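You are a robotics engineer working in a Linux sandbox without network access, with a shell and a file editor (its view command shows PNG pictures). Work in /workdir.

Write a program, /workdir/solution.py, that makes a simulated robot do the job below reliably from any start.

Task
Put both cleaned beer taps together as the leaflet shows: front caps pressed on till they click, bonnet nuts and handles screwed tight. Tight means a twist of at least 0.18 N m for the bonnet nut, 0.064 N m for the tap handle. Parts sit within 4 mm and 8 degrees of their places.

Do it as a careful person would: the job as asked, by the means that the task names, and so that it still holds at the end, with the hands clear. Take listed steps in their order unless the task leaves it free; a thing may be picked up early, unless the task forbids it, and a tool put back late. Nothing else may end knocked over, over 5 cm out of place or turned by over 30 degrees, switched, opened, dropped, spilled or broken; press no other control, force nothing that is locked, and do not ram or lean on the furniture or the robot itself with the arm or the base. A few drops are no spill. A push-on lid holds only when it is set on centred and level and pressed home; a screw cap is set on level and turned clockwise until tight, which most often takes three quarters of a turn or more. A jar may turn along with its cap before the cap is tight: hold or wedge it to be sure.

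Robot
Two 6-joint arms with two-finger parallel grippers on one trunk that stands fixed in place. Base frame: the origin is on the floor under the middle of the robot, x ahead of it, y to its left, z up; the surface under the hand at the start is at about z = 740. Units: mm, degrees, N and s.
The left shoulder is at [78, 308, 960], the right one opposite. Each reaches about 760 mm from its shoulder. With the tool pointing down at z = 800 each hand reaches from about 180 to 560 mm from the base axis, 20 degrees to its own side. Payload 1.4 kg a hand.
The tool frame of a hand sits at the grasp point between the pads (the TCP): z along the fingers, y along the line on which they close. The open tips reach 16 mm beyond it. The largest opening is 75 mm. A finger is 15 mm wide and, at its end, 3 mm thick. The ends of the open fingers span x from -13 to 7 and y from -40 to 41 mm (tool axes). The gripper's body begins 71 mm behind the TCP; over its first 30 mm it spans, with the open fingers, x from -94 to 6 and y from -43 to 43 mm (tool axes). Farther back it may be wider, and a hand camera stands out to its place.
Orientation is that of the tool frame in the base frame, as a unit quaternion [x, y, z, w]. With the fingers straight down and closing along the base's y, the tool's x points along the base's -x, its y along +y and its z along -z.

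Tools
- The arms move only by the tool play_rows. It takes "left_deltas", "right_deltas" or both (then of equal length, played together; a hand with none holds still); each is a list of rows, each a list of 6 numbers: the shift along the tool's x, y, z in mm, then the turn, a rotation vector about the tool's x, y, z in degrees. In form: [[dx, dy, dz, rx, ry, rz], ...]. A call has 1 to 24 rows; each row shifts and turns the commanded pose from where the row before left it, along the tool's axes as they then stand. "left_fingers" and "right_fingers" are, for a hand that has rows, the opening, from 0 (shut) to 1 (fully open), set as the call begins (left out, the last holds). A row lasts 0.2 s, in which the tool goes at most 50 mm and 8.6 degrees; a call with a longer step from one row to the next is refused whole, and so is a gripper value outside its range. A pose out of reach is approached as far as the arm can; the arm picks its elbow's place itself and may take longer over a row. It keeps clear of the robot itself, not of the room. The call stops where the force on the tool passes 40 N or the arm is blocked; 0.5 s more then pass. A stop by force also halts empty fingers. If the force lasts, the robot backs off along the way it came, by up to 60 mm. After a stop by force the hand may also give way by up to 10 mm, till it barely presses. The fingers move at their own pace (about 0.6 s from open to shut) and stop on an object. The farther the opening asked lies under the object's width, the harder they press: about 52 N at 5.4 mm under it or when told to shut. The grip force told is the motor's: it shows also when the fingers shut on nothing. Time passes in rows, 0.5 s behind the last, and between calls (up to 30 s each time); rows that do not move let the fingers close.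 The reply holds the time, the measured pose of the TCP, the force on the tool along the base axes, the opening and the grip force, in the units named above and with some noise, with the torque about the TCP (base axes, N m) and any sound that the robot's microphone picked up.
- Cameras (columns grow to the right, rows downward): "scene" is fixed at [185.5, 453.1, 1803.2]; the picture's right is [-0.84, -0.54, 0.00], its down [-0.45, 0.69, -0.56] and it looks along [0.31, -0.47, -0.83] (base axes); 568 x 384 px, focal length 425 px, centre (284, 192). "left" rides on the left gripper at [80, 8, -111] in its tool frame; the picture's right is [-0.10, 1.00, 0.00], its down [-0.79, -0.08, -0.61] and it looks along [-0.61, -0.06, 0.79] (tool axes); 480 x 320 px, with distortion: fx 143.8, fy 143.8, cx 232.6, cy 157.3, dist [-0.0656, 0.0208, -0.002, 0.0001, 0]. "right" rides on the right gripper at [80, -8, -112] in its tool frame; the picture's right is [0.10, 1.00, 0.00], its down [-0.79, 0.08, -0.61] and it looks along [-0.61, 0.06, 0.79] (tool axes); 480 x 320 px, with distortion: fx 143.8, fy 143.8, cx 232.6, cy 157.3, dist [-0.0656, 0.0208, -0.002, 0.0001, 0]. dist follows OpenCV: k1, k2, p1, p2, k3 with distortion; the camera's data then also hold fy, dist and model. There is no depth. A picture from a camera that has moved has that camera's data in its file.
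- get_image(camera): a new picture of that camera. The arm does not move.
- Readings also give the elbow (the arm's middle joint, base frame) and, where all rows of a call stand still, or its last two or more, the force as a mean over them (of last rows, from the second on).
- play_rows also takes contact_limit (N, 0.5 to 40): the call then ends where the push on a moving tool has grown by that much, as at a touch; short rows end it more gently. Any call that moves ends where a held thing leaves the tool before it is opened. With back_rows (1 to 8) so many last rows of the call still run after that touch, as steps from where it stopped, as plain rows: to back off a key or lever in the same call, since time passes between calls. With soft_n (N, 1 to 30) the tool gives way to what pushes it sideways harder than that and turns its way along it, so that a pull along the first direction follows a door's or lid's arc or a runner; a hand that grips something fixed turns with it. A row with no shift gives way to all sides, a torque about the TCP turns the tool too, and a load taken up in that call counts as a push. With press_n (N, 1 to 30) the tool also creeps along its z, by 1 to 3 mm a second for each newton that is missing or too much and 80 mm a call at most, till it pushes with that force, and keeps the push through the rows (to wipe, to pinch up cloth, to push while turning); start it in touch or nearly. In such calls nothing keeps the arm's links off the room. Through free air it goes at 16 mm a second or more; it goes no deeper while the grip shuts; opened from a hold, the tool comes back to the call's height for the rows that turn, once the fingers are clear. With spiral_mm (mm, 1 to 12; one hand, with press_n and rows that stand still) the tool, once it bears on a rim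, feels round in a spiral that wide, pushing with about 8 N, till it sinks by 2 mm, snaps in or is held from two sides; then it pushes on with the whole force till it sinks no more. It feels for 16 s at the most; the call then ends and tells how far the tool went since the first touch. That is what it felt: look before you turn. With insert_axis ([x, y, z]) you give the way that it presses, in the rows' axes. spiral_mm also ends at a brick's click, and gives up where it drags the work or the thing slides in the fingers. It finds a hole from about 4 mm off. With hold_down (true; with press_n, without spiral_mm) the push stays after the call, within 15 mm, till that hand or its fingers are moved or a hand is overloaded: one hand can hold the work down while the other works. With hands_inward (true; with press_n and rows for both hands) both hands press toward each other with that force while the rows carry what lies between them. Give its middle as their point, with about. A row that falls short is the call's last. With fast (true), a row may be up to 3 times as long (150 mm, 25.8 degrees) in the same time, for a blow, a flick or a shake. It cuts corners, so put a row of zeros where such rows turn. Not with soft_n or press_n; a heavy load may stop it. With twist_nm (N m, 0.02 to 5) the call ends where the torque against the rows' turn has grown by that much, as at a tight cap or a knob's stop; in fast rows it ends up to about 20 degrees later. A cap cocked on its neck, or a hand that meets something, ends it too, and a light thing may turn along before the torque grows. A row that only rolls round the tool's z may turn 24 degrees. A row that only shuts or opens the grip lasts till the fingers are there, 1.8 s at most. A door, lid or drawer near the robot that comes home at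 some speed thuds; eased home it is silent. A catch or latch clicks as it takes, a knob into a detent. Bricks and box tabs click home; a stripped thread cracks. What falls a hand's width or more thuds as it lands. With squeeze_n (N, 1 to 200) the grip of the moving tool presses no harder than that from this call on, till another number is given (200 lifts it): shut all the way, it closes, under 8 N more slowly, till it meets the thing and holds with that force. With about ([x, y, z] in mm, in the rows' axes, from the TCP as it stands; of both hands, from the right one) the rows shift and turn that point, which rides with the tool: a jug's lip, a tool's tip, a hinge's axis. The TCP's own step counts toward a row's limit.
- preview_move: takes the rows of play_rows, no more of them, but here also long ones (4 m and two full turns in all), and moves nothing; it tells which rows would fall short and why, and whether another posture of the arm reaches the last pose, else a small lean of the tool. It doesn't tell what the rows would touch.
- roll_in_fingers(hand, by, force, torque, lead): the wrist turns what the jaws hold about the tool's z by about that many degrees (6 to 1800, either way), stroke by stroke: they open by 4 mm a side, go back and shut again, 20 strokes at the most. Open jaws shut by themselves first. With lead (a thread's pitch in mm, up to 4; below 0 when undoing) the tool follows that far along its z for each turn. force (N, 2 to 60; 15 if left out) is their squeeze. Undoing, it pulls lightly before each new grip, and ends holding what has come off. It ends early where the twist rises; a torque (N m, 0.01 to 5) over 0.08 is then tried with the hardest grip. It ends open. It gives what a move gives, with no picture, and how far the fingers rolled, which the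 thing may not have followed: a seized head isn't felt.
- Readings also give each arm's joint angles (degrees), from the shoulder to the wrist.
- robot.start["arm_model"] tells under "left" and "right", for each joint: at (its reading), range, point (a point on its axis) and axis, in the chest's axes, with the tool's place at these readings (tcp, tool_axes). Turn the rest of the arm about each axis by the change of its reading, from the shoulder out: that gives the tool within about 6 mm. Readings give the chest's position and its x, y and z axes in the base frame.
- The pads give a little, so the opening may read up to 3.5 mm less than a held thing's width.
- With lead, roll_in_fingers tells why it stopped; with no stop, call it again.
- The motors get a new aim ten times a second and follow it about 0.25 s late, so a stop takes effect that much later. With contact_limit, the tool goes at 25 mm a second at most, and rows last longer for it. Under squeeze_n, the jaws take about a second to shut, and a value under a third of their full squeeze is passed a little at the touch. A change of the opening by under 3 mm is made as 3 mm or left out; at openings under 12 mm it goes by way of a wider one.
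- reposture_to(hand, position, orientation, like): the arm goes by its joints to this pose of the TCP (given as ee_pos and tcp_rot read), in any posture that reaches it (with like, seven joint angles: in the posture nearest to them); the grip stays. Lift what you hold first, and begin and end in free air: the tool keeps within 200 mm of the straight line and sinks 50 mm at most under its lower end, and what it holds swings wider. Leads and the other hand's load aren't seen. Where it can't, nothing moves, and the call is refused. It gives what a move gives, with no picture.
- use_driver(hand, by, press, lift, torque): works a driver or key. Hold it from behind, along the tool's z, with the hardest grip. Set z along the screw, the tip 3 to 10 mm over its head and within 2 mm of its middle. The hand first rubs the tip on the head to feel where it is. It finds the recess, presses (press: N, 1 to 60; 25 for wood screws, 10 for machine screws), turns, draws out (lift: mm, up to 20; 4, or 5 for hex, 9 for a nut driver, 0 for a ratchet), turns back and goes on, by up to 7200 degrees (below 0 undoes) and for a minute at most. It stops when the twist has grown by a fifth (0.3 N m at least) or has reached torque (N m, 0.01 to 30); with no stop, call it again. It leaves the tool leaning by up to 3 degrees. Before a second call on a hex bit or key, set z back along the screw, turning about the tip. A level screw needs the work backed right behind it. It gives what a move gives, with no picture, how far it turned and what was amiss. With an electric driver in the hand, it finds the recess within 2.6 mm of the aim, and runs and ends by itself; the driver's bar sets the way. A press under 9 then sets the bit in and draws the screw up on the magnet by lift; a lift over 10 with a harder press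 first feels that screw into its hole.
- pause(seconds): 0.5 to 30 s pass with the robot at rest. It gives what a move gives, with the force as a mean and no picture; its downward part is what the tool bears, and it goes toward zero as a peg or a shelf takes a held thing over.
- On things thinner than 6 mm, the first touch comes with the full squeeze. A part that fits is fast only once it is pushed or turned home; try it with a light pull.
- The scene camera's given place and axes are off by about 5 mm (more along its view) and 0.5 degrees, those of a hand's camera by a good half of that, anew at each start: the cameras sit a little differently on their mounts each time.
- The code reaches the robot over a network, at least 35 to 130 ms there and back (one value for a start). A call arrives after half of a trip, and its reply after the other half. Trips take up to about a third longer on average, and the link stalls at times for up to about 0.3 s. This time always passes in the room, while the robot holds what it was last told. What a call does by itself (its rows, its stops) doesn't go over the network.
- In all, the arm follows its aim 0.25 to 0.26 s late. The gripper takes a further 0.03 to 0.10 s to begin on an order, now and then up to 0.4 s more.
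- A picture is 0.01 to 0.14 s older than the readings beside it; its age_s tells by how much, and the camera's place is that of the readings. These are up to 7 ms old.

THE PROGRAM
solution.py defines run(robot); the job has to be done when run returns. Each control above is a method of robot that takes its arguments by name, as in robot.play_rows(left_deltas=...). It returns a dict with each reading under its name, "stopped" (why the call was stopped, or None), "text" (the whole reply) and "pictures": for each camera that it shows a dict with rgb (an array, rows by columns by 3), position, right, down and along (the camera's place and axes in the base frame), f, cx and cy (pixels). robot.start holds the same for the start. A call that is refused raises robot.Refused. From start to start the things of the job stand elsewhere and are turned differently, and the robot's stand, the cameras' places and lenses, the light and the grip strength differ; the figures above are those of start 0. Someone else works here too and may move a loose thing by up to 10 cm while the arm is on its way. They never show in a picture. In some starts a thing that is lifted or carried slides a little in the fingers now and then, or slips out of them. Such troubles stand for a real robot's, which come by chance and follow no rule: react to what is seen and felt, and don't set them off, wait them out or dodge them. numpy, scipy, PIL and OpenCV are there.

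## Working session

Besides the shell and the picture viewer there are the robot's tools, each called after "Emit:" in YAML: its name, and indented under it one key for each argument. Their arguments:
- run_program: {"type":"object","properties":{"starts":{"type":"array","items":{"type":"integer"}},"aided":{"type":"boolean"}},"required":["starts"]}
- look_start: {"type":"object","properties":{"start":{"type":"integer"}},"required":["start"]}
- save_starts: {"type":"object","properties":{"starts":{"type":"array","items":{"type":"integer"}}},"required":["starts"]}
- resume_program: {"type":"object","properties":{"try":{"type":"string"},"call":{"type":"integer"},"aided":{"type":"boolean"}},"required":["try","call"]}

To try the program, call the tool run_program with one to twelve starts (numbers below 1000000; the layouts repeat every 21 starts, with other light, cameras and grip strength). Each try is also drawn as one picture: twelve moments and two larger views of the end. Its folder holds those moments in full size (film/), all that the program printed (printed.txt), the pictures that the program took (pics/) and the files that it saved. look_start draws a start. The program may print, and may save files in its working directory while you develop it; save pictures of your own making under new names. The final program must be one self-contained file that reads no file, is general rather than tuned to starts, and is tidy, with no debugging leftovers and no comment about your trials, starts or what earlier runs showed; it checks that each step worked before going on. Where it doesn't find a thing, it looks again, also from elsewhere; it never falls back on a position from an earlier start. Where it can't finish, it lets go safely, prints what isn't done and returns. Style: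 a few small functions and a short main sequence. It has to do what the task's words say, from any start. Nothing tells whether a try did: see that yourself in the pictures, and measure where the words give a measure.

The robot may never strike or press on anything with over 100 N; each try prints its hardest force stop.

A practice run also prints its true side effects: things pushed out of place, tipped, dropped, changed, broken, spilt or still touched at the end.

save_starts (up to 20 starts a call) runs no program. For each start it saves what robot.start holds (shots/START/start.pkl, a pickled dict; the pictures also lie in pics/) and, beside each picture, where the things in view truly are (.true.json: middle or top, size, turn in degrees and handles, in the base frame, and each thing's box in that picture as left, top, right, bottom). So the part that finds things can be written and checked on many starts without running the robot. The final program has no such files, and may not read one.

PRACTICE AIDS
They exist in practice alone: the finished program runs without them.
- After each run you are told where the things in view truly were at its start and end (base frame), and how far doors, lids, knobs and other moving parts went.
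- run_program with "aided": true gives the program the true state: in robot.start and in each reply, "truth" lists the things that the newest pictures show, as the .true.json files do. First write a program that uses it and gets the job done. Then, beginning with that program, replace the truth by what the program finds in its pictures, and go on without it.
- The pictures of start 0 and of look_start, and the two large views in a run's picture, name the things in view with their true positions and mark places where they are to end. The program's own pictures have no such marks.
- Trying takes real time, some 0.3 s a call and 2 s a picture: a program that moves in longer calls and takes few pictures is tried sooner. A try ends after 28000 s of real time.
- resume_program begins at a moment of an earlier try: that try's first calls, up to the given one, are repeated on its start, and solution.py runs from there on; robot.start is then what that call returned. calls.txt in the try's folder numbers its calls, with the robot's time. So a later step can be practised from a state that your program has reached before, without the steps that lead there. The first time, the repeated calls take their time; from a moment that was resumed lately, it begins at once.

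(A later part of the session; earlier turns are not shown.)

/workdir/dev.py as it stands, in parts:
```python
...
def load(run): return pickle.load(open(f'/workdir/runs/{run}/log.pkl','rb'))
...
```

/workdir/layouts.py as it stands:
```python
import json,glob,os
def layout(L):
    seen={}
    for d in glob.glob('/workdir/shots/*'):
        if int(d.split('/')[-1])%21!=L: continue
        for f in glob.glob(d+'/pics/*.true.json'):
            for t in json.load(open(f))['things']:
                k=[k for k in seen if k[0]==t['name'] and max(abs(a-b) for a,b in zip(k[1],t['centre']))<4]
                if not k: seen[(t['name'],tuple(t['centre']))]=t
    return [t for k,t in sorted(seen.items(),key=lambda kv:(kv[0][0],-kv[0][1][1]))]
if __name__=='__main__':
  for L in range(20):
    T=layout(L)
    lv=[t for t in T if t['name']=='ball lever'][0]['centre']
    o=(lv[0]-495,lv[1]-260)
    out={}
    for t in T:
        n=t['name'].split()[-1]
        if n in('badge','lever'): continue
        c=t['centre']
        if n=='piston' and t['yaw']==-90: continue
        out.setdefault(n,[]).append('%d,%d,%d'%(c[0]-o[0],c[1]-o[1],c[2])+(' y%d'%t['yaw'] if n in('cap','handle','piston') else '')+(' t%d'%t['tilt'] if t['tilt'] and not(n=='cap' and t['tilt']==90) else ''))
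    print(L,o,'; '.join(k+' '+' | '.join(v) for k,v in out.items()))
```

```bash
cd /workdir/src; cat job0.py e5.py e6.py e7.py e8.py e9.py e10.py e11.py e12.py
```

```text
def say(*a): print(*a)
def heard(arm):
    return [l for l in arm.reply['text'].splitlines() if not l.startswith(('left', 'right', 'time_s', 'chest'))]
def locate(pictures, part, freedom):
    m = Match(pictures, part.kind.shape, part.pose, freedom)
    if m.support > .25: part.pose = m.pose
    return m
def home(a): return tool((-230, a.side * 400, 220), 0, 30)
def park(b):
    for a in b.arms.values():
        a.reposture(a.model.solve(home(a)))
def fetch(b, a, P, G, spread=(1.5, 1.5, .5, 1, 1, 3)):
    o = b.arms[-a.side]
    if norm(o.pose[:3, 3] - home(o)[:3, 3]) > 30: b.travel(o, home(o))
    P0 = P.pose
    if P.kind.round and abs(P.pose[2, 2]) > .98: spread = spread[:3] + (.5, .5, .001)
    b.travel(a, shifted(P.pose @ G, Z * 60)); pics = [b.look(a, P)]; a.fingers(P.kind.width + PLAY)
    a.line(shifted(P.pose @ G, Z * 25)); pics.append(b.look(a, P))
    locate(pics, P, np.diag(spread))
    a.settle(shifted(P.pose @ G, Z * 25), (2, 2, 4), lean=2)
    a.line(shifted(P.pose @ G, Z * 3), speed=12); pics.append(b.look(a, P)); P.pose = P0; m = locate(pics, P, np.diag(spread))
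    a.settle(P.pose @ G, (1.2, 1.2, .8))
    a.fingers(0)
    b.look(a, P, 'gripped'); P.in_hand = inv(a.pose) @ P.pose; P.in_hand[1, 3] = 0; a.held = P; P.gripped = P.in_hand
    say(P.kind.name, a.name, 'loc', fmt(m.step), f'{m.support:.2f} w', a.width, 'G err', fmt(step_to(inv(G), P.in_hand)))
    a.line(shifted(a.pose, Z * 50), speed=20)
def hold(b, a, tag=''):
    P = a.held; pic = b.look(a, P, tag)
    P.pose = a.pose @ P.gripped
    m = locate([pic], P, np.kron(np.eye(2), a.pose[:3, :3]) @ np.diag([.7, .5, .7, .7, 2, .7]))
    P.in_hand = inv(a.pose) @ P.pose
    return m
def aim(b, a, goal, tol, at):
    P = a.held
    for i in range(4):
        m = hold(b, a, 'aim')
        e = step_to(goal @ frame(at), P.pose @ frame(at))
        if (abs(e[:3]) < np.array(tol) * 1.3).all() and (abs(e[3:]) < 2.5).all(): break
        a.settle(goal @ inv(P.in_hand), tol, apply(P.in_hand, at), 2)
    return e, i, m
def where(b, a, seat, at=(0, 0, 0)):
    P = a.held
    return step_to(seat, a.pose @ P.in_hand @ frame(at))
def let_go(b, a, wide=PLAY):
    P = a.held; P.pose = a.pose @ P.in_hand; a.fingers(P.kind.width + wide); a.held = P.in_hand = None; P.fitted = True
def mate(b, a, mouth, face, lean, off, depth, tries=4):
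    P = a.held; face = Z * face; out = mouth[:3, 2]
    z = (mouth @ inv(P.in_hand))[:3, 2]; slide = unit(z - out * (out @ z))
    at = lambda d, side=0, lean=0: nudged(mouth, np.r_[slide * side - out * d, np.cross(out, slide) * lean]) @ frame(-face)
    b.travel(a, at(-22, -off, lean) @ inv(P.in_hand))
    for n in range(tries):
        hold(b, a, 'near'); a.line(at(-5, -off, lean) @ inv(P.in_hand), speed=8)
        e, i, m = aim(b, a, at(-3, -off, lean), .6 + .6 * abs(out), face)
        t = truth(b.robot, P.kind, P.pose[:3, 3]); est = fmt(P.pose[:3, 3])
        a.line(at(1, -off, lean) @ inv(P.in_hand), at(6, off / 2, lean) @ inv(P.in_hand), speed=3); w1 = where(b, a, mouth, face)
        a.line(at(depth) @ inv(P.in_hand), speed=3); w2 = where(b, a, mouth, face)
        say(' mate', fmt(e[:3]), i, f'{m.support:.2f}', est, t, '|', fmt(w1[:3]), fmt(w2), heard(a))
        if -w2[:3] @ out > depth - 3.5: return True
        hold(b, a, 'blocked'); say('  blocked', truth(b.robot, P.kind, P.pose[:3, 3]))
        a.line(at(-8, -off, lean) @ inv(P.in_hand), speed=6)
    raise Trouble('not mated')
def mine(b, kind, side):
    return max([p for p in b.parts if p.kind is kind and not p.fitted], key=lambda p: side * p.pose[1, 3])
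def take(b, kind, side, seat, lift):
    P = mine(b, kind, side); c, a, G, S = b.plan(P, seat, lift, b.arms.values())
    fetch(b, a, P, G)
    return a, P, S
def tr(b, P): return truth(b.robot, P.kind, P.pose[:3, 3])
def save(b, name):
    R = b.robot; b.robot = None
    for a in b.arms.values(): a.robot = None; a.model.match = None
    st = dict(O=R.O, calls=R.calls0 + len(R.log), parts=[dict(vars(p), kind=p.kind.name) for p in b.parts],
              arms={s: dict(x=a.model.x, P=a.model.P, last=a.model.last, mount=a.model.nominal_mount, command=a.command, held=b.parts.index(a.held) if a.held else None) for s, a in b.arms.items()},
              start={k: v for k, v in R.start0.items() if k != 'truth'})
    pickle.dump(st, open(name + '.state', 'wb')); b.robot = R
    for a in b.arms.values(): a.robot = R
    print('SAVED', name, 'call', R.calls0 + len(R.log), 't', R.log[-1][2].get('time_s'))
def restore(robot):
    now = robot.start if 'left_ee_pos' in robot.start else robot.pause(seconds=.5)
    sts = pickle.loads(zlib.decompress(base64.b64decode(STATES)))
    robot.key = min(sts, key=lambda k: sum(norm(d['command'][:3, 3] - now[('left' if s > 0 else 'right') + '_ee_pos']) for s, d in sts[k]['arms'].items()))
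    st = sts[robot.key]; robot.calls0 = st.get('calls', 0); print('from', robot.key)
    robot.start = robot.start0 = st['start']; robot.O = st['O']
    b = Bench(robot, frame(robot.O)); K = {k.name: k for k in KINDS.values()}
    for d in st['parts']:
        p = Part(None, None); p.__dict__.update(d, kind=K[d['kind']]); b.parts.append(p)
    for s, d in st['arms'].items():
        a = b.arms[s]; a.model.x, a.model.P, a.model.last, a.model.nominal_mount, a.command = d['x'], d['P'], d['last'], d['mount'], d['command']
        a.held = None if d['held'] is None else b.parts[d['held']]
        a.read(now)
    return b
def view(b, a, point, eye):
    """dev: put a's camera at eye so that it sees point"""
    o = b.arms[-a.side]; ob = hand_balls(round(o.width)); oc = apply(o.pose, ob[:, :3]); hb = hand_balls(round(a.width))
    T = np.array([tool((0, 0, 0), y, p) @ spin(Z * r) for y in range(-120, 121, 10) for p in range(0, 121, 10) for r in (-60, -30, 0, 30, 60)])
    T[:, :3, 3] = eye - T[:, :3, :3] @ a.model.mount()[:3, 3]
    d = np.einsum('i,nij->nj', unit(point - eye), (T @ a.model.mount())[:, :3, :3])
    T = T[(d[:, 2] > .3) & (abs(d[:, 0] / d[:, 2]) < 1) & (d[:, 1] / d[:, 2] < -.15) & (d[:, 1] / d[:, 2] > -.8)]
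    c = b.awkward(a, T, a.width, [])
    for i in np.argsort(c):
        if (cdist(apply(T[i], hb[:, :3]), oc) - hb[:, 3:] - ob[:, 3]).min() > 12 and c[i] < 1e3:
            b.travel(a, shifted(T[i], unit(eye - point) * 70)); b.look(a); a.line(T[i], speed=12); b.look(a, None, 'inspect'); a.line(shifted(T[i], unit(eye - point) * 70), speed=20); return
    print('no view')
def main(robot):
    b = aided_bench(robot); park(b); side = LEFT; y = side * TAP_Y
    mouth = frame((SPIGOT_X, y, BORE_Z)) @ AHEAD
    a, P, S = take(b, PISTON, side, mouth, 30)
    mate(b, a, mouth, -26, 10, 1.8, 14)
    a.line(mouth @ frame(Z * 2) @ inv(P.in_hand), speed=4); let_go(b, a)
    push = lambda x: tool((x, y, BORE_Z - 10), 0, 40) @ frame(-vec(-3.5, 0, 16))
    a.line(push(-80), speed=15); b.look(a, P); say('true', tr(b, P)); a.fingers(0); a.settle(push(-72), (3, 1, 2))
    for x in (-48, -39, -33, -22):
        a.line(push(x), speed=5); s = heard(a); b.look(a, P, 'push')
        say('push', x, fmt(step_to(push(0), a.pose)), tr(b, P), s)
    a.line(push(-80), speed=15); a.fingers(50); P.pose = mouth @ frame(-Z * 25.5); b.look(a, P, 'done'); say(tr(b, P)); save(b, 'piston')
    a, P, S = take(b, CAP, side, mouth @ frame(Z * 2), 15); face = -Z * 10
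    mouth = S @ frame(-Z * 2)
    mate(b, a, mouth, -10, -4, 1, 6)
    hold(b, a); say(tr(b, P)); save(b, 'capon')
    q = a.model.solve(mouth @ frame(Z * 2) @ inv(P.in_hand)); last = 0; tip = apply(P.in_hand, face)
    for F in (4, 8, 12, 16, 20, 25, 30):
        a.play([q + a.bearing(q, X * f, tip) for f in (np.r_[np.linspace(last, F, 4), F, F])]); last = F
        s = heard(a); b.look(a, P, 'press')
        say(F, fmt(where(b, a, mouth, face)), a.reply[a.name + '_ft_force'], tr(b, P), s)
        if s: break
    a.play([q + a.bearing(q, X * f, tip) for f in np.linspace(last, 0, 6)])
    let_go(b, a); P.pose = mouth @ frame(Z * 2)
    a.line(shifted(a.pose, vec(-40, 0, 20)), speed=15); b.look(a, P, 'done'); say(tr(b, P), truth(robot, PISTON, P.pose[:3, 3])); save(b, 'cap')
    a, P, S = take(b, LEVER, side, frame((0, y, 134)), 30)
    b.travel(a, shifted(S, Z * 45) @ inv(P.in_hand)); hold(b, a, 'lever')
    a.line(shifted(S, Z * 12) @ inv(P.in_hand), speed=8)
    e, i, m = aim(b, a, shifted(S, Z * 10), (.5, .5, 1), -Z * 34); say(fmt(e), i, fmt(P.pose[:3, 3]), tr(b, P)); save(b, 'leverabove')
    for dz in (3, -3, -10):
        a.line(shifted(S, Z * dz) @ inv(P.in_hand), speed=3); s = heard(a); hold(b, a, 'down'); say(dz, fmt(P.pose[:3, 3]), tr(b, P), s)
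    a.line(P.pose @ inv(P.in_hand), speed=3); let_go(b, a); a.line(shifted(a.pose, vec(-30, 0, 20)), speed=15); b.look(a, P, 'done'); say(tr(b, P)); save(b, 'lever')
def main(robot):
    b = restore(robot); side = LEFT; y = side * TAP_Y; a = b.arms[LEFT]; P = a.held
    mouth = frame((SPIGOT_X, y, 100)) @ AHEAD; face = -Z * 10
    q = a.q; last = 0 * X; tip = apply(P.in_hand, face)
    if 'start1c' in robot.key:
        for F in (12, 16, 19, 22, 25, 28, 31):
            F = vec(F, 0, -(F - 11) * 1.1)
            a.play([q + a.bearing(q, f, tip) for f in (np.r_[np.linspace(last, F, 4), [F, F]])]); last = F
            s = heard(a); b.look(a, P, 'press')
            say(fmt(F), fmt(where(b, a, mouth, face)), a.reply[a.name + '_ft_force'], tr(b, P), s)
            if s: break
        a.play([q + a.bearing(q, f, tip) for f in np.linspace(last, 0, 6)])
        let_go(b, a)
    else:
        let_go(b, a); b.look(a, P, 'loose'); say(tr(b, P))
        T = lambda x: tool((x, y, 100), 0, 90) @ spin(-Z * 90) @ frame(-vec(2, 0, 16))
        b.travel(a, T(-75)); b.look(a, P, 'loose'); say(tr(b, P), fmt(a.q)); a.fingers(0); a.line(T(-52), speed=8); b.look(a, P); a.settle(T(-50), (2, 1, 1))
        a.line(T(-41), speed=3); q = a.q; tip = vec(2, 0, 16)
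        for F in (6, 12, 16, 19, 22, 25, 28, 31, 34):
            F = X * F
            a.play([q + a.bearing(q, f, tip) for f in (np.r_[np.linspace(last, F, 4), [F, F]])]); last = F
            s = heard(a); b.look(a, P, 'press')
            say(fmt(F), fmt(step_to(T(0), a.pose)), a.reply[a.name + '_ft_force'], tr(b, P), s)
            if s: break
        a.play([q + a.bearing(q, f, tip) for f in np.linspace(last, 0, 6)])
    P.pose = mouth @ frame(Z * 2)
    a.line(shifted(a.pose, vec(-40, 0, 20)), speed=15); a.fingers(50); b.look(a, P, 'done'); say(tr(b, P), truth(robot, PISTON, P.pose[:3, 3])); save(b, 'cap')
    a, P, S = take(b, LEVER, side, frame((0, y, 134)), 30)
    b.travel(a, shifted(S, Z * 45) @ inv(P.in_hand)); hold(b, a, 'lever')
    a.line(shifted(S, Z * 12) @ inv(P.in_hand), speed=8)
    e, i, m = aim(b, a, shifted(S, Z * 10), (.5, .5, 1), -Z * 34); say(fmt(e), i, fmt(P.pose[:3, 3]), tr(b, P)); save(b, 'leverabove')
    for dz in (3, -3, -10):
        a.line(shifted(S, Z * dz) @ inv(P.in_hand), speed=3); s = heard(a); hold(b, a, 'down'); say(dz, fmt(P.pose[:3, 3]), tr(b, P), s)
    a.play([a.q] * 2); let_go(b, a); a.line(shifted(a.pose, vec(-30, 0, 20)), speed=15); b.look(a, P, 'done'); say(tr(b, P)); save(b, 'lever')
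def lever(b, side):
    y = side * TAP_Y; LEVER.round = False
    a, P, S = take(b, LEVER, side, frame((0, y, 134)), 30)
    W = frame((-130, 60, 200)); b.travel(a, W @ inv(P.in_hand)); hold(b, a); foot = apply(P.pose, -Z * 26); b.robot.note('foot', foot)
    o = b.arms[-a.side]; view(b, o, foot, foot + vec(0, -70, -10)); view(b, o, foot, foot + vec(-45, -55, -25)); b.travel(o, home(o))
    b.travel(a, shifted(S, Z * 45) @ inv(P.in_hand)); hold(b, a, 'lever')
    a.line(shifted(S, Z * 12) @ inv(P.in_hand), speed=8)
    e, i, m = aim(b, a, shifted(S, Z * 10), (.7, .5, 1.5), -Z * 34); say(fmt(e), i, fmt(P.pose[:3, 3]), tr(b, P)); save(b, 'leverabove')
    for dz in (-3, -12):
        a.line(shifted(S, Z * dz) @ inv(P.in_hand), speed=3); s = heard(a); hold(b, a, 'down'); say(dz, fmt(P.pose[:3, 3]), tr(b, P), s)
    a.play([a.q] * 2); let_go(b, a); a.line(shifted(a.pose, vec(-30, 0, 20)), speed=15); b.look(a, P, 'done'); say(tr(b, P)); save(b, 'lever')
    return P
def ring(b, kind, side, L, depth):
    top = L.pose @ frame(Z * 34)
    a, P, S = take(b, kind, side, top @ frame(Z * (kind.half - depth)), depth + 10)
    mouth = S @ frame(Z * (depth - kind.half))
    mate(b, a, mouth, -kind.half, -8, 1.5, 12); save(b, kind.name.split()[1] + 'on')
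    for d in (depth - 6, depth + 5):
        a.line(mouth @ frame(Z * (kind.half - d)) @ inv(P.in_hand), speed=4); s = heard(a); hold(b, a, 'down'); say(d, fmt(P.pose[:3, 3]), tr(b, P), tr(b, L), s)
    a.play([a.q] * 2); let_go(b, a); a.line(shifted(a.pose, vec(-30, 0, 20)), speed=15); b.look(a, P, 'done'); say(tr(b, P), tr(b, L))
    save(b, kind.name.split()[1])
def main(robot):
    b = restore(robot); robot.calls0 = 98
    L = lever(b, LEFT)
    if L.pose[2, 3] > 133: return
    L.pose = frame((0, 58, 130))
    ring(b, WASHER, LEFT, L, 38)
    ring(b, NUT, LEFT, L, 48)
def around_axis(point, yaws, pitch):
    return np.array([tool(point, yaw, pitch) @ frame(-PAD) for yaw in yaws])
def sweep(a, poses):
    path = [a.q] + [a.model.solve(T) for T in poses]
    lead, aims = np.zeros(6), []
    for p, q in zip(path, path[1:]):
        lead = np.clip(lead + (q - p) / .15, -1, 1); aims.append(q + lead * a.friction(q))
    a.play(aims + [aims[-1]])
def stroke(b, a, P, point, yaws, pitch, squeeze, parts=1, also=None):
    poses = around_axis(point, yaws, pitch)
    a.settle(poses[0], 1.2, lean=3)
    a.fingers(0, squeeze); w = a.width; f = a.reply[a.name + '_finger_force']; out = ''
    for piece in np.array_split(poses[1:], parts):
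        try: sweep(a, piece)
        except Trouble as t: out += 'STOP'; a.reposture(a.q); break
        out += f" {a.reply[a.name + '_wrist_torque'][2]} w{a.width}{heard(a) or ''}"
    e = step_to(poses[-1] @ frame(PAD), a.pose @ frame(PAD))
    a.play([a.q] * 2); a.fingers(P.kind.width + 10); b.look(a, P)
    say('stroke', w, f, out, fmt(e[:3]), tr(b, P), tr(b, also) if also else '')
    a.follow(poses[::-1]); b.look(a, P)
def mate2(b, a, mouth, face, lean, off, depth, tries=4, repeat=1, watch=None):
    P = a.held; face = Z * face; out = mouth[:3, 2]
    z = (mouth @ inv(P.in_hand))[:3, 2]; slide = unit(z - out * (out @ z))
    at = lambda d, side=0, lean=0: nudged(mouth, np.r_[slide * side - out * d, np.cross(out, slide) * lean]) @ frame(-face)
    hand = lambda *k: at(*k) @ inv(P.in_hand)
    b.travel(a, hand(-22, -off, lean))
    for n in range(tries):
        hold(b, a, 'near'); a.line(hand(-5, -off, lean), speed=8)
        e, i, m = aim(b, a, at(-3, -off, lean), .6 + .6 * abs(out), face)
        t = tr(b, P); est = fmt(P.pose[:3, 3])
        a.line(hand(1, -off, lean), hand(6, 0, lean), hand(depth - 2, 0, lean / 2), hand(depth), speed=3); w2 = where(b, a, mouth, face); s = heard(a)
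        hold(b, a, 'mated')
        say(' mate', fmt(e[:3]), i, f'{m.support:.2f}', est, t, '|', fmt(w2), s, fmt(P.pose[:3, 3]), tr(b, P), tr(b, watch) if watch else '')
        if -w2[:3] @ out > depth - 3.5 and norm(w2[:3] - out * (w2[:3] @ out)) < 5:
            repeat -= 1
            if not repeat: return True
        a.line(shifted(a.pose, out * (8 - w2[:3] @ out)), hand(-10, -off, lean), speed=6)
    raise Trouble('not mated')
def near(b, kind, p): return min([q for q in b.parts if q.kind is kind], key=lambda q: norm(q.pose[:3, 3] - p))
def between(*keys):
    return [a + (b - a) * (i + 1) / n for a, n, b in zip(keys[::2], keys[1::2], keys[2::2]) for i in range(n)]
def mate3(b, a, mouth, face, lean, off, depth, repeat=1, watch=None, tries=5):
    P = a.held; face = Z * face; out = mouth[:3, 2]
    z = (mouth @ inv(P.in_hand))[:3, 2]; slide = unit(z - out * (out @ z)); side = np.cross(out, slide)
    at = lambda d, s=0, l=0: nudged(mouth, np.r_[slide * s - out * d, side * l]) @ frame(-face)
    hand = lambda *k: at(*k) @ inv(P.in_hand)
    loc = lambda w: fmt([w[:3] @ slide, w[:3] @ side, w[:3] @ out])
    b.travel(a, hand(-22, -off, lean))
    for n in range(tries):
        hold(b, a, 'near'); a.rest(); a.line(hand(-5, -off, lean), speed=8)
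        e, i, m = aim(b, a, at(-3, -off, lean), .8 + .6 * abs(out), face); t = tr(b, P); est = fmt(P.pose[:3, 3])
        a.follow([hand(*k) for k in between(vec(-3, -off, lean), 3, vec(0, -off, lean), 18, vec(7, 0, lean), 14, vec(depth, 0, 0))]); w = where(b, a, mouth, face); s = heard(a)
        hold(b, a, 'mated')
        say(' mate', fmt(e[:3]), i, f'{m.support:.2f}', est, t, '|', loc(w), s, fmt(P.pose[:3, 3]), tr(b, P), tr(b, watch) if watch else '')
        if -w[:3] @ out > 3 and norm(w[:3] - out * (w[:3] @ out)) < 4:
            repeat -= 1
            if not repeat: return True
        a.line(shifted(a.pose, out * (9 - w[:3] @ out)), speed=8)
    raise Trouble('not mated')
def main(robot):
    b = restore(robot); a = b.arms[LEFT]; a.rest(); P = a.held; L = near(b, LEVER, (0, 58, 133))
    R = (a.pose @ P.in_hand)[:3, :3]; R = turn(np.degrees(np.cross(R[:, 2], Z))) @ R
    mouth = frame((.5, 58, 164), R)
    mate3(b, a, mouth, -6, -8, 2.5, 13)
    for d in (20, 28):
        a.line(mouth @ frame(Z * (6 - d)) @ inv(P.in_hand), speed=4); s = heard(a); hold(b, a, 'down'); say(d, fmt(P.pose[:3, 3]), tr(b, P), tr(b, L), s)
    a.rest(); let_go(b, a); a.line(shifted(a.pose, vec(-30, 0, 20)), speed=15); b.look(a, P, 'done'); say(tr(b, P), tr(b, L)); save(b, 'collar')
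    HANDLE.grip = -20; HANDLE.width = 19.5
    a, P, S = take(b, HANDLE, RIGHT, frame((0, 58, 205)), 20)
    mouth = frame((.5, 58, 164), S[:3, :3])
    mate3(b, a, mouth, -47, -8, 2.5, 10, 2, L)
    save(b, 'handleon')
    a.line(mouth @ frame(Z * (47 - 14)) @ inv(P.in_hand), speed=4); hold(b, a, 'down'); say(fmt(P.pose[:3, 3]), tr(b, P), tr(b, L))
    a.rest(); let_go(b, a); b.look(a, P, 'done'); say(tr(b, P), tr(b, L), a.name, fmt(a.pose[:3, 2], 2)); save(b, 'handle')
def stroke2(b, a, P, point, yaws, pitch, squeeze, parts=1, also=None):
    poses = around_axis(point, yaws, pitch)
    a.settle(poses[0], 2, lean=3); a.rest()
    a.fingers(0, squeeze); w = a.width; f = a.reply[a.name + '_finger_force']; out = ''
    for piece in np.array_split(poses[1:], parts):
        try: sweep(a, piece)
        except Trouble as t: out += 'STOP'; break
        out += f" {a.reply[a.name + '_wrist_torque'][2]} w{a.width}{heard(a) or ''}"
    e = step_to(poses[-1] @ frame(PAD), a.pose @ frame(PAD))
    a.fingers(P.kind.width + 14)
    a.follow(poses[::-1]); b.look(a, P)
    t = tr(b, P)
    say(w, f, out, fmt(e[:3]), t, tr(b, also) if also else '')
    return t
def badge(b, side):
    a, P, S = take(b, BADGE, side, frame((SLOT_X, side * SLOT_Y, 150)), 22)
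    mouth = frame((SLOT_X, side * SLOT_Y, BAR_TOP), S[:3, :3]); say(fmt(P.in_hand[:3, :3], 2))
    mate3(b, a, mouth, -35.5, 8, 2.2, 13, 2)
    for d in (20, 27):
        a.line(mouth @ frame(Z * (35.5 - d)) @ inv(P.in_hand), speed=4); s = heard(a); hold(b, a, 'down'); say(d, fmt(P.pose[:3, 3]), tr(b, P), s)
    a.rest(); let_go(b, a); a.line(shifted(a.pose, vec(-30, 0, 30)), speed=15); b.look(a, P, 'done'); say(tr(b, P)); save(b, f'badge{side}')
def main(robot):
    b = restore(robot); a = b.arms[RIGHT]; P = near(b, HANDLE, (0, 58, 200)); N = near(b, NUT, (0, 58, 133)); P.pose = frame((0, 58, 200))
    a.rest(); a.line(a.pose @ frame(-Z * 50)); b.travel(a, home(a)); a = b.arms[LEFT]
    point = vec(0, 58, 131); yaws = np.linspace(0, -30, 7); T = around_axis(point, yaws, 55)[0]
    a.rest(); a.fingers(46); b.travel(a, T @ frame(-Z * 50)); b.look(a, N); a.line(T, speed=15); b.look(a, N); say(tr(b, N))
    for sq in (25, 40, 200):
        stroke2(b, a, N, point, yaws, 55, sq, 3)
    a.line(a.pose @ frame(-Z * 50)); save(b, 'left')
    badge(b, LEFT); badge(b, RIGHT)
VIEWS = np.array([tool((0, 0, 0), yaw, pitch) for yaw in range(-75, 76, 15) for pitch in range(-10, 51, 10)])
def viewpoint(b, a, point, distance):
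    poses = VIEWS.copy()
    poses[:, :3, 3] = point - poses[:, :3, :3] @ (a.model.mount()[:3, 3] + distance * vec(-.14, 0, 1))
    q, margin = a.model.rough(poses)
    gap = b.clearance(poses, hand_balls(75))
    cost = np.where((margin > 2) & (gap > 15), 5 * (1 + poses[:, 2, 2]) + 3 / margin.clip(1) + ((q[:, 4] - 90) / 60) ** 2 + (q[:, 5] / 60) ** 2, np.inf)
    return poses[cost.argmin()], cost.min()
def main(robot):
    b = aided_bench(robot); park(b)
    robot.get_image(camera='scene'); all_truth(robot, b)
    for side, a in b.arms.items():
        b.look(a, None, 'home')
        for x, y in ((-140, 400), (20, 400), (-60, 280), (40, 130), (-140, 110)):
            T, c = viewpoint(b, a, vec(x, side * y, 0), 260)
            try: b.travel(a, T); b.look(a, None, 'survey')
            except Trouble as t: say(side, x, y, t, c)
        b.travel(a, home(a))
    say([(p.kind.name, fmt(p.pose[:3, 3], 0), fmt(p.pose[2, 2])) for p in b.parts if p.kind is WASHER], len(b.parts))
VIEWS = np.array([(yaw, pitch) for yaw in range(-90, 91, 10) for pitch in range(-10, 71, 10)])
def glance(b, a, point, distance, yaw, pitch, slant=.14):
    poses = np.array([tool((0, 0, 0), *v) for v in VIEWS])
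    poses[:, :3, 3] = point - poses[:, :3, :3] @ (a.model.mount()[:3, 3] + distance * unit(vec(-slant, 0, 1)))
    margin = a.model.rough(poses)[1]
    heading = np.degrees(np.arctan2(*(point - apply(a.model.base, a.chain.points[0]))[1::-1]))
    cost = norm((VIEWS - (heading + yaw, pitch)) * (.6, 1)) + 60 / margin.clip(1)
    cost[(margin < 2) | (b.clearance(poses, hand_balls(round(a.width))) < 12)] = np.inf
    for i in np.argsort(cost)[:3]:
        if cost[i] < np.inf:
            try: b.travel(a, poses[i]); return VIEWS[i] - (heading, 0)
            except Trouble as t: pass
def main(robot):
    O = origin(robot.start['truth']); S = find_station(Picture(robot.start['pictures']['scene'])).pose
    robot.O = O; robot.note('O', O)
    b = Bench(robot, frame((*S[:2, 3], TABLE_Z), turn(Z * turn_of(S[:3, :3])[2])))
    park(b); out = []
    for side, a in b.arms.items():
        b.look(a, None, 'home'); out.append(f'{a.model.match.support:.2f}'); b.look(a, None, 'home2'); out.append(f'{a.model.match.support:.2f}')
        for x, y, d, yaw, pitch in ((-170, 420, 260, 0, 10), (40, 420, 260, 0, 20), (-70, 300, 210, 0, 20), (60, 200, 260, 0, 20), (110, 20, 270, 0, 55), (-150, 110, 260, 0, 10)):
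            if glance(b, a, vec(x, side * y, 0), d, side * yaw, pitch) is None: say('no view', side, x, y)
            else: b.look(a, None, 'survey')
        b.travel(a, home(a))
    robot.get_image(camera='scene'); all_truth(robot, b)
    for side, a in b.arms.items():
        for P in sorted([p for p in b.parts if p.kind not in (PISTON, LEVER, BADGE) and p.pose[2, 3] < 40 and p.pose[1, 3] * side > 0], key=lambda p: -abs(p.pose[1, 3])):
            for yaw, pitch, slant in ((-35, 45, .27), (0, 20, 0), (35, 45, .27)):
                if glance(b, a, P.pose[:3, 3], 130, yaw, pitch, slant) is None: say('no view', P.kind.name, fmt(P.pose[:3, 3], 0), yaw)
                else: robot.note('target', P.kind.name, P.pose); b.look(a, P, 'near')
        b.travel(a, home(a))
    say(*out, len(b.parts))
```

```bash
cd /workdir; cat dev.py; cat t46.py; cat t29.py; cat geo.py; ls; ls runs | tail -40; du -sh runs
```

```text
import pickle,numpy as np,cv2,glob,json,sys,time
np.set_printoptions(precision=2,suppress=True,linewidth=200)
def load(run): return pickle.load(open(f'/workdir/runs/{run}/log.pkl','rb'))
def use(*names,g=None):
    g=sys._getframe(1).f_globals if g is None else g
    for n in names: exec(compile(open(f'/workdir/src/{n}.py').read(),f'src/{n}.py','exec'),g)
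def show(pic,items,sc=3,crop=None,flip=True,most=3000):
    """items: (shape,pose[,colour]) outlines over the picture"""
    im=np.clip(pic.rgb[...,::-1],0,255).astype(np.uint8)
    x0,y0,x1,y1=crop or (0,0,im.shape[1],im.shape[0])
    M=np.array([[1/sc,0,x0+.5/sc-.5],[0,1/sc,y0+.5/sc-.5]])
    im=cv2.warpAffine(im,M,(int((x1-x0)*sc),int((y1-y0)*sc)),flags=cv2.INTER_CUBIC|cv2.WARP_INVERSE_MAP)
    for it in items:
        o=pic.outline(it[0],it[1],most)
        for u in (o[1]-(x0,y0)+.5)*sc-.5: cv2.circle(im,tuple(int(round(a*8)) for a in u),3,it[2] if len(it)>2 else (0,0,255),-1,cv2.LINE_AA,3)
    return np.ascontiguousarray(im[::-1,::-1]) if flip else im
def around(pic,p,w,h=None):
    u=pic.pixels(np.array(p,float)).round().astype(int);h=h or w
    return (u[0]-w,u[1]-h,u[0]+w,u[1]+h)
def label(im,t): cv2.putText(im,str(t),(3,14),0,.5,(0,255,255),1); return im
def sheet(ims,cols,out='/workdir/pics/a.png'):
    from mont import mont
    mont(ims,out,1,cols)
def pics(run,tag=None,side=None,g=None):
    g=sys._getframe(1).f_globals if g is None else g
    D=load(run);out=[]
    for n in D['notes']:
        if n[1]=='pic' and tag in(None,n[3]) and side in(None,n[2]):
            r=D['log'][n[0]-1][2];p=g['Picture'](r['pictures'][n[2]]);p.given=p.pose;p.pose=n[4];p.tool=n[5];p.width=n[6];p.note=n;p.truth=r.get('truth');p.side=n[2];p.tag=n[3];p.run=run
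            p.screens=[(g['gripper'](round(p.width)),p.tool,1)];out.append(p)
    return out
def ortho(pic,O,u,v,ur,vr,sc=6,step=10,gain=None):
    """view of plane O+a*u+b*v, a right, b up, with grid"""
    a=ur[0]+(np.arange(int((ur[1]-ur[0])*sc))+.5)/sc;b=vr[1]-(np.arange(int((vr[1]-vr[0])*sc))+.5)/sc
    P=np.array(O,float)+a[None,:,None]*np.array(u,float)+b[:,None,None]*np.array(v,float)
    uv=pic.pixels(P).astype(np.float32)
    im=cv2.remap(pic.rgb[...,::-1],uv,None,cv2.INTER_LANCZOS4)
    im=(np.clip(im/255,0,1)**(gain or .7)*255).astype(np.uint8)
    for A in range(int(np.ceil(ur[0]/step))*step,int(ur[1])+1,step):
        x=int(round((A-ur[0])*sc));cv2.putText(im,str(A),(x-10,im.shape[0]-3),0,.35,(0,255,255),1)
        for B in range(int(np.ceil(vr[0]/step))*step,int(vr[1])+1,step):
            y=int(round((vr[1]-B)*sc));cv2.drawMarker(im,(x,y),(0,0,255),0,5)
    for B in range(int(np.ceil(vr[0]/step))*step,int(vr[1])+1,step):
        cv2.putText(im,str(B),(1,int((vr[1]-B)*sc)+4),0,.35,(0,255,255),1)
    return im
def allpics(g,runs=('009_start0','009_start2','009_start4','009_start13')):
    return [p for r in runs for p in pics(r,g=g)]
def db(name='db.pkl'):
    g=sys._getframe(1).f_globals;out=[];G={}
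    for d in pickle.load(open('/workdir/'+name,'rb')):
        p=g['Picture'].__new__(g['Picture']);p.__dict__.update(d);p.rgb=p.rgb.astype(np.float32)
        w=round(p.width);G[w]=G.get(w) or g['gripper'](w);p.screens=[(G[w],p.tool,3)];out.append(p)
    return out
def best(P,pt,direction,n=3,power=3,pad=25):
    """pictures that see pt from about this direction, near"""
    pt=np.array(pt,float);d=np.array(direction,float);d/=np.linalg.norm(d);sc=[]
    Q=pt+pad*np.array([[0,0,0],[1,0,0],[-1,0,0],[0,1,0],[0,-1,0],[0,0,1],[0,0,-1]])
    for p in P:
        v=p.eye-pt;r=np.linalg.norm(v)
        ok=p.inside(p.pixels(Q)).all() and not p.screened(Q).any()
        sc.append(ok*max(0,v@d/r)**power/r)
    return [P[i] for i in np.argsort(sc)[::-1][:n]]

def things(p,g=None):
    g=sys._getframe(1).f_globals if g is None else g
    K={k.name:k for k in g.values() if type(k).__name__=='Kind'}
    return [(K[n].shape,T,(0,255,0)) for n,T in p.note[8]]
def survey(run):
    g=sys._getframe(1).f_globals;P=pics(run,g=g)
    for p in P: p.screens.append((g['STATION'],np.eye(4),-1))
    D=load(run);O=D['notes'][0][2];T={}
    for r in [D['start']]+[l[2] for l in D['log']]:
        for t in r.get('truth',[]):
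            if t['name'] in g['KINDS']: T[t['name'],tuple(np.round(t['centre'],-1))]=(g['KINDS'][t['name']],g['true_pose'](t,O))
    return P,list(T.values())
def nears(run):
    """[(kind, true pose, pictures)]"""
    g=sys._getframe(1).f_globals;P=pics(run,'near',g=g);D=load(run);O=D['notes'][0][2];out={}
    K={k.name:k for k in g['KINDS'].values()}
    for n,p in zip([n for n in D['notes'] if n[1]=='target'],P):
        p.screens.append((g['STATION'],np.eye(4),-1))
        T=[g['true_pose'](t,O) for t in p.truth if g['KINDS'].get(t['name']) is K[n[2]]]
        T=[t for t in T if np.linalg.norm(t[:3,3]-n[3][:3,3])<5]
        if T: out.setdefault((n[2],tuple(n[3][:3,3])),(K[n[2]],T[0],[]))[2].append(p)
    return list(out.values())
R28=['028_start%d'%s for s in (64,66,67,69,70,71,72,75,78,79,81,82)]
from dev import *
use('base','vision','models','arm','move','find','bench','aid')
ims=[]
for run in (R28+['027_start%d'%s for s in (45,46,49,50,51,53,54,57,58,61)])[int(sys.argv[1])::2]:
    P=[p for p in pics(run) if p.tag in('home2' if run[2]=='8' else 'home','survey') or p.tag=='near' and sys.argv[2]=='near']
    for p in P: p.screens.append((STATION,np.eye(4),-1))
    D=load(run);O=D['notes'][0][2];T={}
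    for p in [p for p in P if p.tag!='near']:
        for t in p.truth:
            if t['name'] in KINDS: T[t['name'],tuple(np.round(t['centre'],-1))]=(KINDS[t['name']],true_pose(t,O))
    T=list(T.values());t=time.time();M,parts=find_parts(P,[]);out=[run,f'{time.time()-t:.0f}s',len(T)];used=[]
    for k,Tt in T:
        n=min(parts,key=lambda p:norm(p.place-Tt[:3,3]));d=norm(n.place-Tt[:3,3])
        if d>8: out.append(f'\n   MISSED {k.name} {fmt(Tt[:3,3],0)}');continue
        used.append(n)
        if n.kind is not k or k is not HANDLE and abs(n.pose[:3,2]@Tt[:3,2])<.95 or d>3.5 or n.support<.35: out.append(f'\n   {k.name} {fmt(Tt[:3,3],0)} as {n.kind.name} d{d:.1f} c{n.pose[:3,2]@Tt[:3,2]:.2f} s{n.support:.2f}')
    out+=[f'F {p.kind.name.split()[1]}{fmt(p.place[:2],0)}{p.support:.2f}/{p.evidence:.1f}' for p in parts if p not in used];out.insert(3,fmt(sorted(p.evidence for p in used)[:5]))
    print(*out)
    im=cv2.cvtColor((M.solid(8,.1).clip(0,1)*255).astype(np.uint8),cv2.COLOR_GRAY2BGR);im[M.walls<1,0]=160
    for k,p in T: cv2.circle(im,(int((p[1,3]+580)/2),int((p[0,3]+256)/2)),1,(0,0,255),-1)
    ims.append(label(np.ascontiguousarray(im[::-1,::-1]),run))
sheet(ims,2,f'pics/m{sys.argv[1]}.png')
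from dev import *
use('base','vision','models','arm','move','bench','aid')
import geo
from layouts import layout
def ang(T): return f"yaw{np.degrees(np.arctan2(-T[0,1],T[1,1])):.0f} pitch{np.degrees(np.arctan2(-T[2,0],-T[2,2])):.0f} roll{np.degrees(np.arcsin(T[2,1])):.0f}"
for L in map(int,sys.argv[1:]):
    class R:
        start=geo.start(L)
        def note(*a):pass
    R.start['truth']=layout(L)
    r=R();b=aided_bench(r);t=time.time()
    for p in b.parts:
        side=1 if p.pose[1,3]>0 else -1;y=side*58
        seat,lift={PISTON:(frame((-30,y,100.5))@AHEAD,30),CAP:(frame((-31,y,100.5))@AHEAD,15),LEVER:(frame((0,y,134)),30),WASHER:(frame((0,y,136)),45),NUT:(frame((0,y,130)),55),COLLAR:(frame((0,y,147)),30),HANDLE:(frame((0,y,200)),20),BADGE:(frame((55,side*112,150)),25)}[p.kind]
        c,a,G,S=b.plan(p,seat,lift,b.arms.values())
        if a is None: print(L,p.kind.name,fmt(p.pose[:3,3],0),fmt(p.pose[:3,2]),'NONE',[len(b.grips(a,p)[0]) for a in b.arms.values()])
        elif len(sys.argv)<3 or c>9: print(L,p.kind.name,fmt(p.pose[:3,3],0),f'{c:.1f}',a.name,ang(p.pose@G),'->',ang(S@G))
    print('t',round(time.time()-t,1))
import numpy as np, cv2, pickle, json, glob
from scipy.spatial.transform import Rotation as Rot
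from layouts import layout
OFF={}
def off(s):
    L=s%21
    if L not in OFF:
        lv=[t for t in layout(L) if t['name']=='ball lever'][0]['centre']
        OFF[L]=np.array([lv[0]-495,lv[1]-260,0.])
    return OFF[L]
class Cam:
    def __init__(s,p):
        s.p=np.array(p['position'],float); R=np.array([p['right'],p['down'],p['along']],float).T
        s.R=Rot.from_matrix(R).as_matrix()
        s.f,s.cx,s.cy=p['f'],p['cx'],p['cy']; s.dist=np.array(p.get('dist',np.zeros(5)),float); s.rgb=p.get('rgb')
    def proj(s,P):
        c=(np.asarray(P,float)-s.p)@s.R
        x,y=c[...,0]/c[...,2],c[...,1]/c[...,2]
        k1,k2,p1,p2,k3=s.dist; r2=x*x+y*y; g=1+r2*(k1+r2*(k2+r2*k3))
        return np.stack([s.cx+s.f*(x*g+2*p1*x*y+p2*(r2+2*x*x)),s.cy+s.f*(y*g+p1*(r2+2*y*y)+2*p2*x*y)],-1)
def start(s): return pickle.load(open(f'/workdir/shots/{s}/start.pkl','rb'))
def ortho(cam,P):
    uv=cam.proj(P).astype(np.float32)
    return cv2.remap(cam.rgb,uv[...,0],uv[...,1],cv2.INTER_CUBIC)
ba.py
body.py
cal10.pkl
cal10b.pkl
cal17.pkl
cal17b.pkl
cal3.pkl
cal3b.pkl
cal9.pkl
cal9b.pkl
db.pkl
dev.py
fit0.py
fit1.pkl
fit1.py
g.pkl
geo.py
h0.pkl
h1.pkl
h2.pkl
kin.py
lag.pkl
lag.py
layouts.py
leaf.py
m2.py
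maps.pkl
mk.sh
mont.py
o0.txt
o1.txt
pics
plot.py
runs
sets.pkl
shots
solution.py
src
st.sh
start0
t1.py
t10.py
t11.py
t12.py
t13.py
t14.py
t15.py
t16.py
t17.py
t18.py
t19.py
t2.py
t20.py
t21.py
t22.py
t23.py
t24.py
t25.py
t26.py
t27.py
t28.py
t29.py
t3.py
t30.py
t31.py
t32.py
t33.py
t34.py
t35.py
t36.py
t37.py
t38.py
t4.py
t40.py
t41.py
t42.py
t43.py
t44.py
t45.py
t46.py
t47.py
t48.py
t49.py
t5.py
t50.py
t51.py
t52.py
t6.py
t7.py
t8.py
t9.py
tl.py
tl2.py
011_start1
012_start0
012_start1
012_start10
013_start1
014_start10
015_start1
016_start1
017_start1
018_start1
019_start1
020_start1
021_start1
022_start1
023_start1
024_start1
025_start1
026_start1
027_start45
027_start46
027_start49
027_start50
027_start51
027_start53
027_start54
027_start57
027_start58
027_start61
028_start64
028_start66
028_start67
028_start69
028_start70
028_start71
028_start72
028_start75
028_start78
028_start79
028_start81
028_start82
1.7G	runs
```

```bash
cd /workdir; cat t51.py t52.py; cat layouts.py | head -30; cat runs/026_start1/printed.txt; python3 - <<'E'
from dev import *
D=load('026_start1');print(D['log'][5][2]['text']);print(D['start'].keys())
E
```

```text
from dev import *
use('base','vision','models','arm','move','find','bench','aid')
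D=pickle.load(open('maps.pkl','rb'));ims=[]
heights=ground(GRID)
for run,T,V in D[:21]:
    tot=wt=0;best=-np.ones(heights.shape)
    for eye,seen,col in V:
        seen=np.unpackbits(seen)[:heights.size].reshape(heights.shape);c=np.log(np.float32(col)+15)
        g=c[...,1]-(c[...,0]+c[...,2])/2
        ref=np.median(g[(seen>0)&(heights==0)&(GRID[...,0]<60)]) if ((seen>0)&(heights==0)&(GRID[...,0]<60)).sum()>500 else .35
        best=np.maximum(best,np.where(seen,g/ref,-1))
    im=cv2.applyColorMap(np.uint8(best.clip(0,1)*255),cv2.COLORMAP_JET);im[best==-1]=0
    ims.append(label(np.ascontiguousarray(im[::-1,::-1][:150,60:]),run))
sheet(ims,3)
from dev import *
use('base','vision','models','arm','move','find','bench','aid')
P=pics('027_start49',side='right');print([round(p.note[7],2) for p in P])
sheet([show(p,[(STATION,np.eye(4))],1.6) for p in P],2)
for run in R28+['027_start%d'%s for s in (45,46,49,50,51,53,54,57,58,61)]:
    S=np.array([p.note[7] for p in pics(run)]);print(run,np.percentile(S,[0,10,50]))
import json,glob,os
def layout(L):
    seen={}
    for d in glob.glob('/workdir/shots/*'):
        if int(d.split('/')[-1])%21!=L: continue
        for f in glob.glob(d+'/pics/*.true.json'):
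            for t in json.load(open(f))['things']:
                k=[k for k in seen if k[0]==t['name'] and max(abs(a-b) for a,b in zip(k[1],t['centre']))<4]
                if not k: seen[(t['name'],tuple(t['centre']))]=t
    return [t for k,t in sorted(seen.items(),key=lambda kv:(kv[0][0],-kv[0][1][1]))]
if __name__=='__main__':
  for L in range(20):
    T=layout(L)
    lv=[t for t in T if t['name']=='ball lever'][0]['centre']
    o=(lv[0]-495,lv[1]-260)
    out={}
    for t in T:
        n=t['name'].split()[-1]
        if n in('badge','lever'): continue
        c=t['centre']
        if n=='piston' and t['yaw']==-90: continue
        out.setdefault(n,[]).append('%d,%d,%d'%(c[0]-o[0],c[1]-o[1],c[2])+(' y%d'%t['yaw'] if n in('cap','handle','piston') else '')+(' t%d'%t['tilt'] if t['tilt'] and not(n=='cap' and t['tilt']==90) else ''))
    print(L,o,'; '.join(k+' '+' | '.join(v) for k,v in out.items()))
from 024_start1htight
[0 58 129] y-120 t0
32.3 23.1  0.27 w31.9 0.53 w31.5 0.45 w32.3 [-0.2 0.7 0.9] [0 58 129] y-121 t0 
31.9 37.7  0.36 w31.5 0.69 w31.5 0.65 w31.9 [-0.2 0.9 0.7] [0 58 129] y-125 t0 
31.5 50.3  0.41 w31.9 0.45 w31.2 0.91 w31.2 [2.1 0.4 1.6] [0 58 129] y-130 t0 
SAVED left call 693 t 999.0
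badge left loc [0.5 -0.2 0.9 -0.0 -0.6 -0.2] 0.72 w 48.6 G err [0.0 0.0 0.6 -0.1 -0.4 0.0]
[-0.94 -0.00 -0.34 -0.00 1.00 -0.00 0.34 -0.00 -0.94]
Traceback (most recent call last):
  File "solution.py", line 770, in run
    try: main(R)
         ~~~~^^^
  File "solution.py", line 1016, in main
    badge(b, LEFT); badge(b, RIGHT)
    ~~~~~^^^^^^^^^
  File "solution.py", line 1004, in badge
    mate3(b, a, mouth, -35.5, 8, 2.2, 13, 2)
    ~~~~~^^^^^^^^^^^^^^^^^^^^^^^^^^^^^^^^^^^
  File "solution.py", line 960, in mate3
    b.travel(a, hand(-22, -off, lean))
    ~~~~~~~~^^^^^^^^^^^^^^^^^^^^^^^^^^
  File "solution.py", line 713, in travel
    raise Trouble("no clear way")
<run_path>.Trouble: no clear way
real 101 cpu 3
time_s: 964.9
left_ee_pos: [452.8, 93.7, 927.2]
left_tcp_rot: [-0.028, 0.867, -0.028, 0.497]
left_ft_force: [-0.5, 1.1, -0.1]
left_wrist_torque: [-0.01, 0.03, 0.01]
left_gripper_width: 46.4
left_finger_force: 0.1
left_joint angles: [36.4, 8.7, 0.0, 125.8, -9.0, 119.7, 24.5]
left_elbow: [108.1, 263.8, 1221.0]
right_ee_pos: [275.0, -352.2, 962.8]
right_tcp_rot: [-0.02, 0.964, -0.012, 0.266]
right_ft_force: [-1.5, 0.2, -0.8]
right_wrist_torque: [0.0, -0.04, 0.01]
right_gripper_width: 34.6
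right_finger_force: 0.1
right_joint angles: [-16.1, -30.7, 0.0, 133.3, 47.4, 82.4, -16.5]
right_elbow: [-50.0, -268.1, 1186.9]
left joints allow a turn about the tool's z of: [140.0, -90.0]
chest position: [-0.1, 0.1, 960.1]
chest axes: [[1.0, 0.0, 0.0], [0.0, 1.0, 0.0], [0.0, 0.0, 1.0]]
dict_keys(['stopped', 'text', 'time_s', 'left_ee_pos', 'left_tcp_rot', 'left_ft_force', 'left_wrist_torque', 'left_gripper_width', 'left_finger_force', 'left_joint angles', 'left_elbow', 'right_ee_pos', 'right_tcp_rot', 'right_ft_force', 'right_wrist_torque', 'right_gripper_width', 'right_finger_force', 'right_joint angles', 'right_elbow', 'chest position', 'chest axes', 'pictures', 'arm_model'])
```

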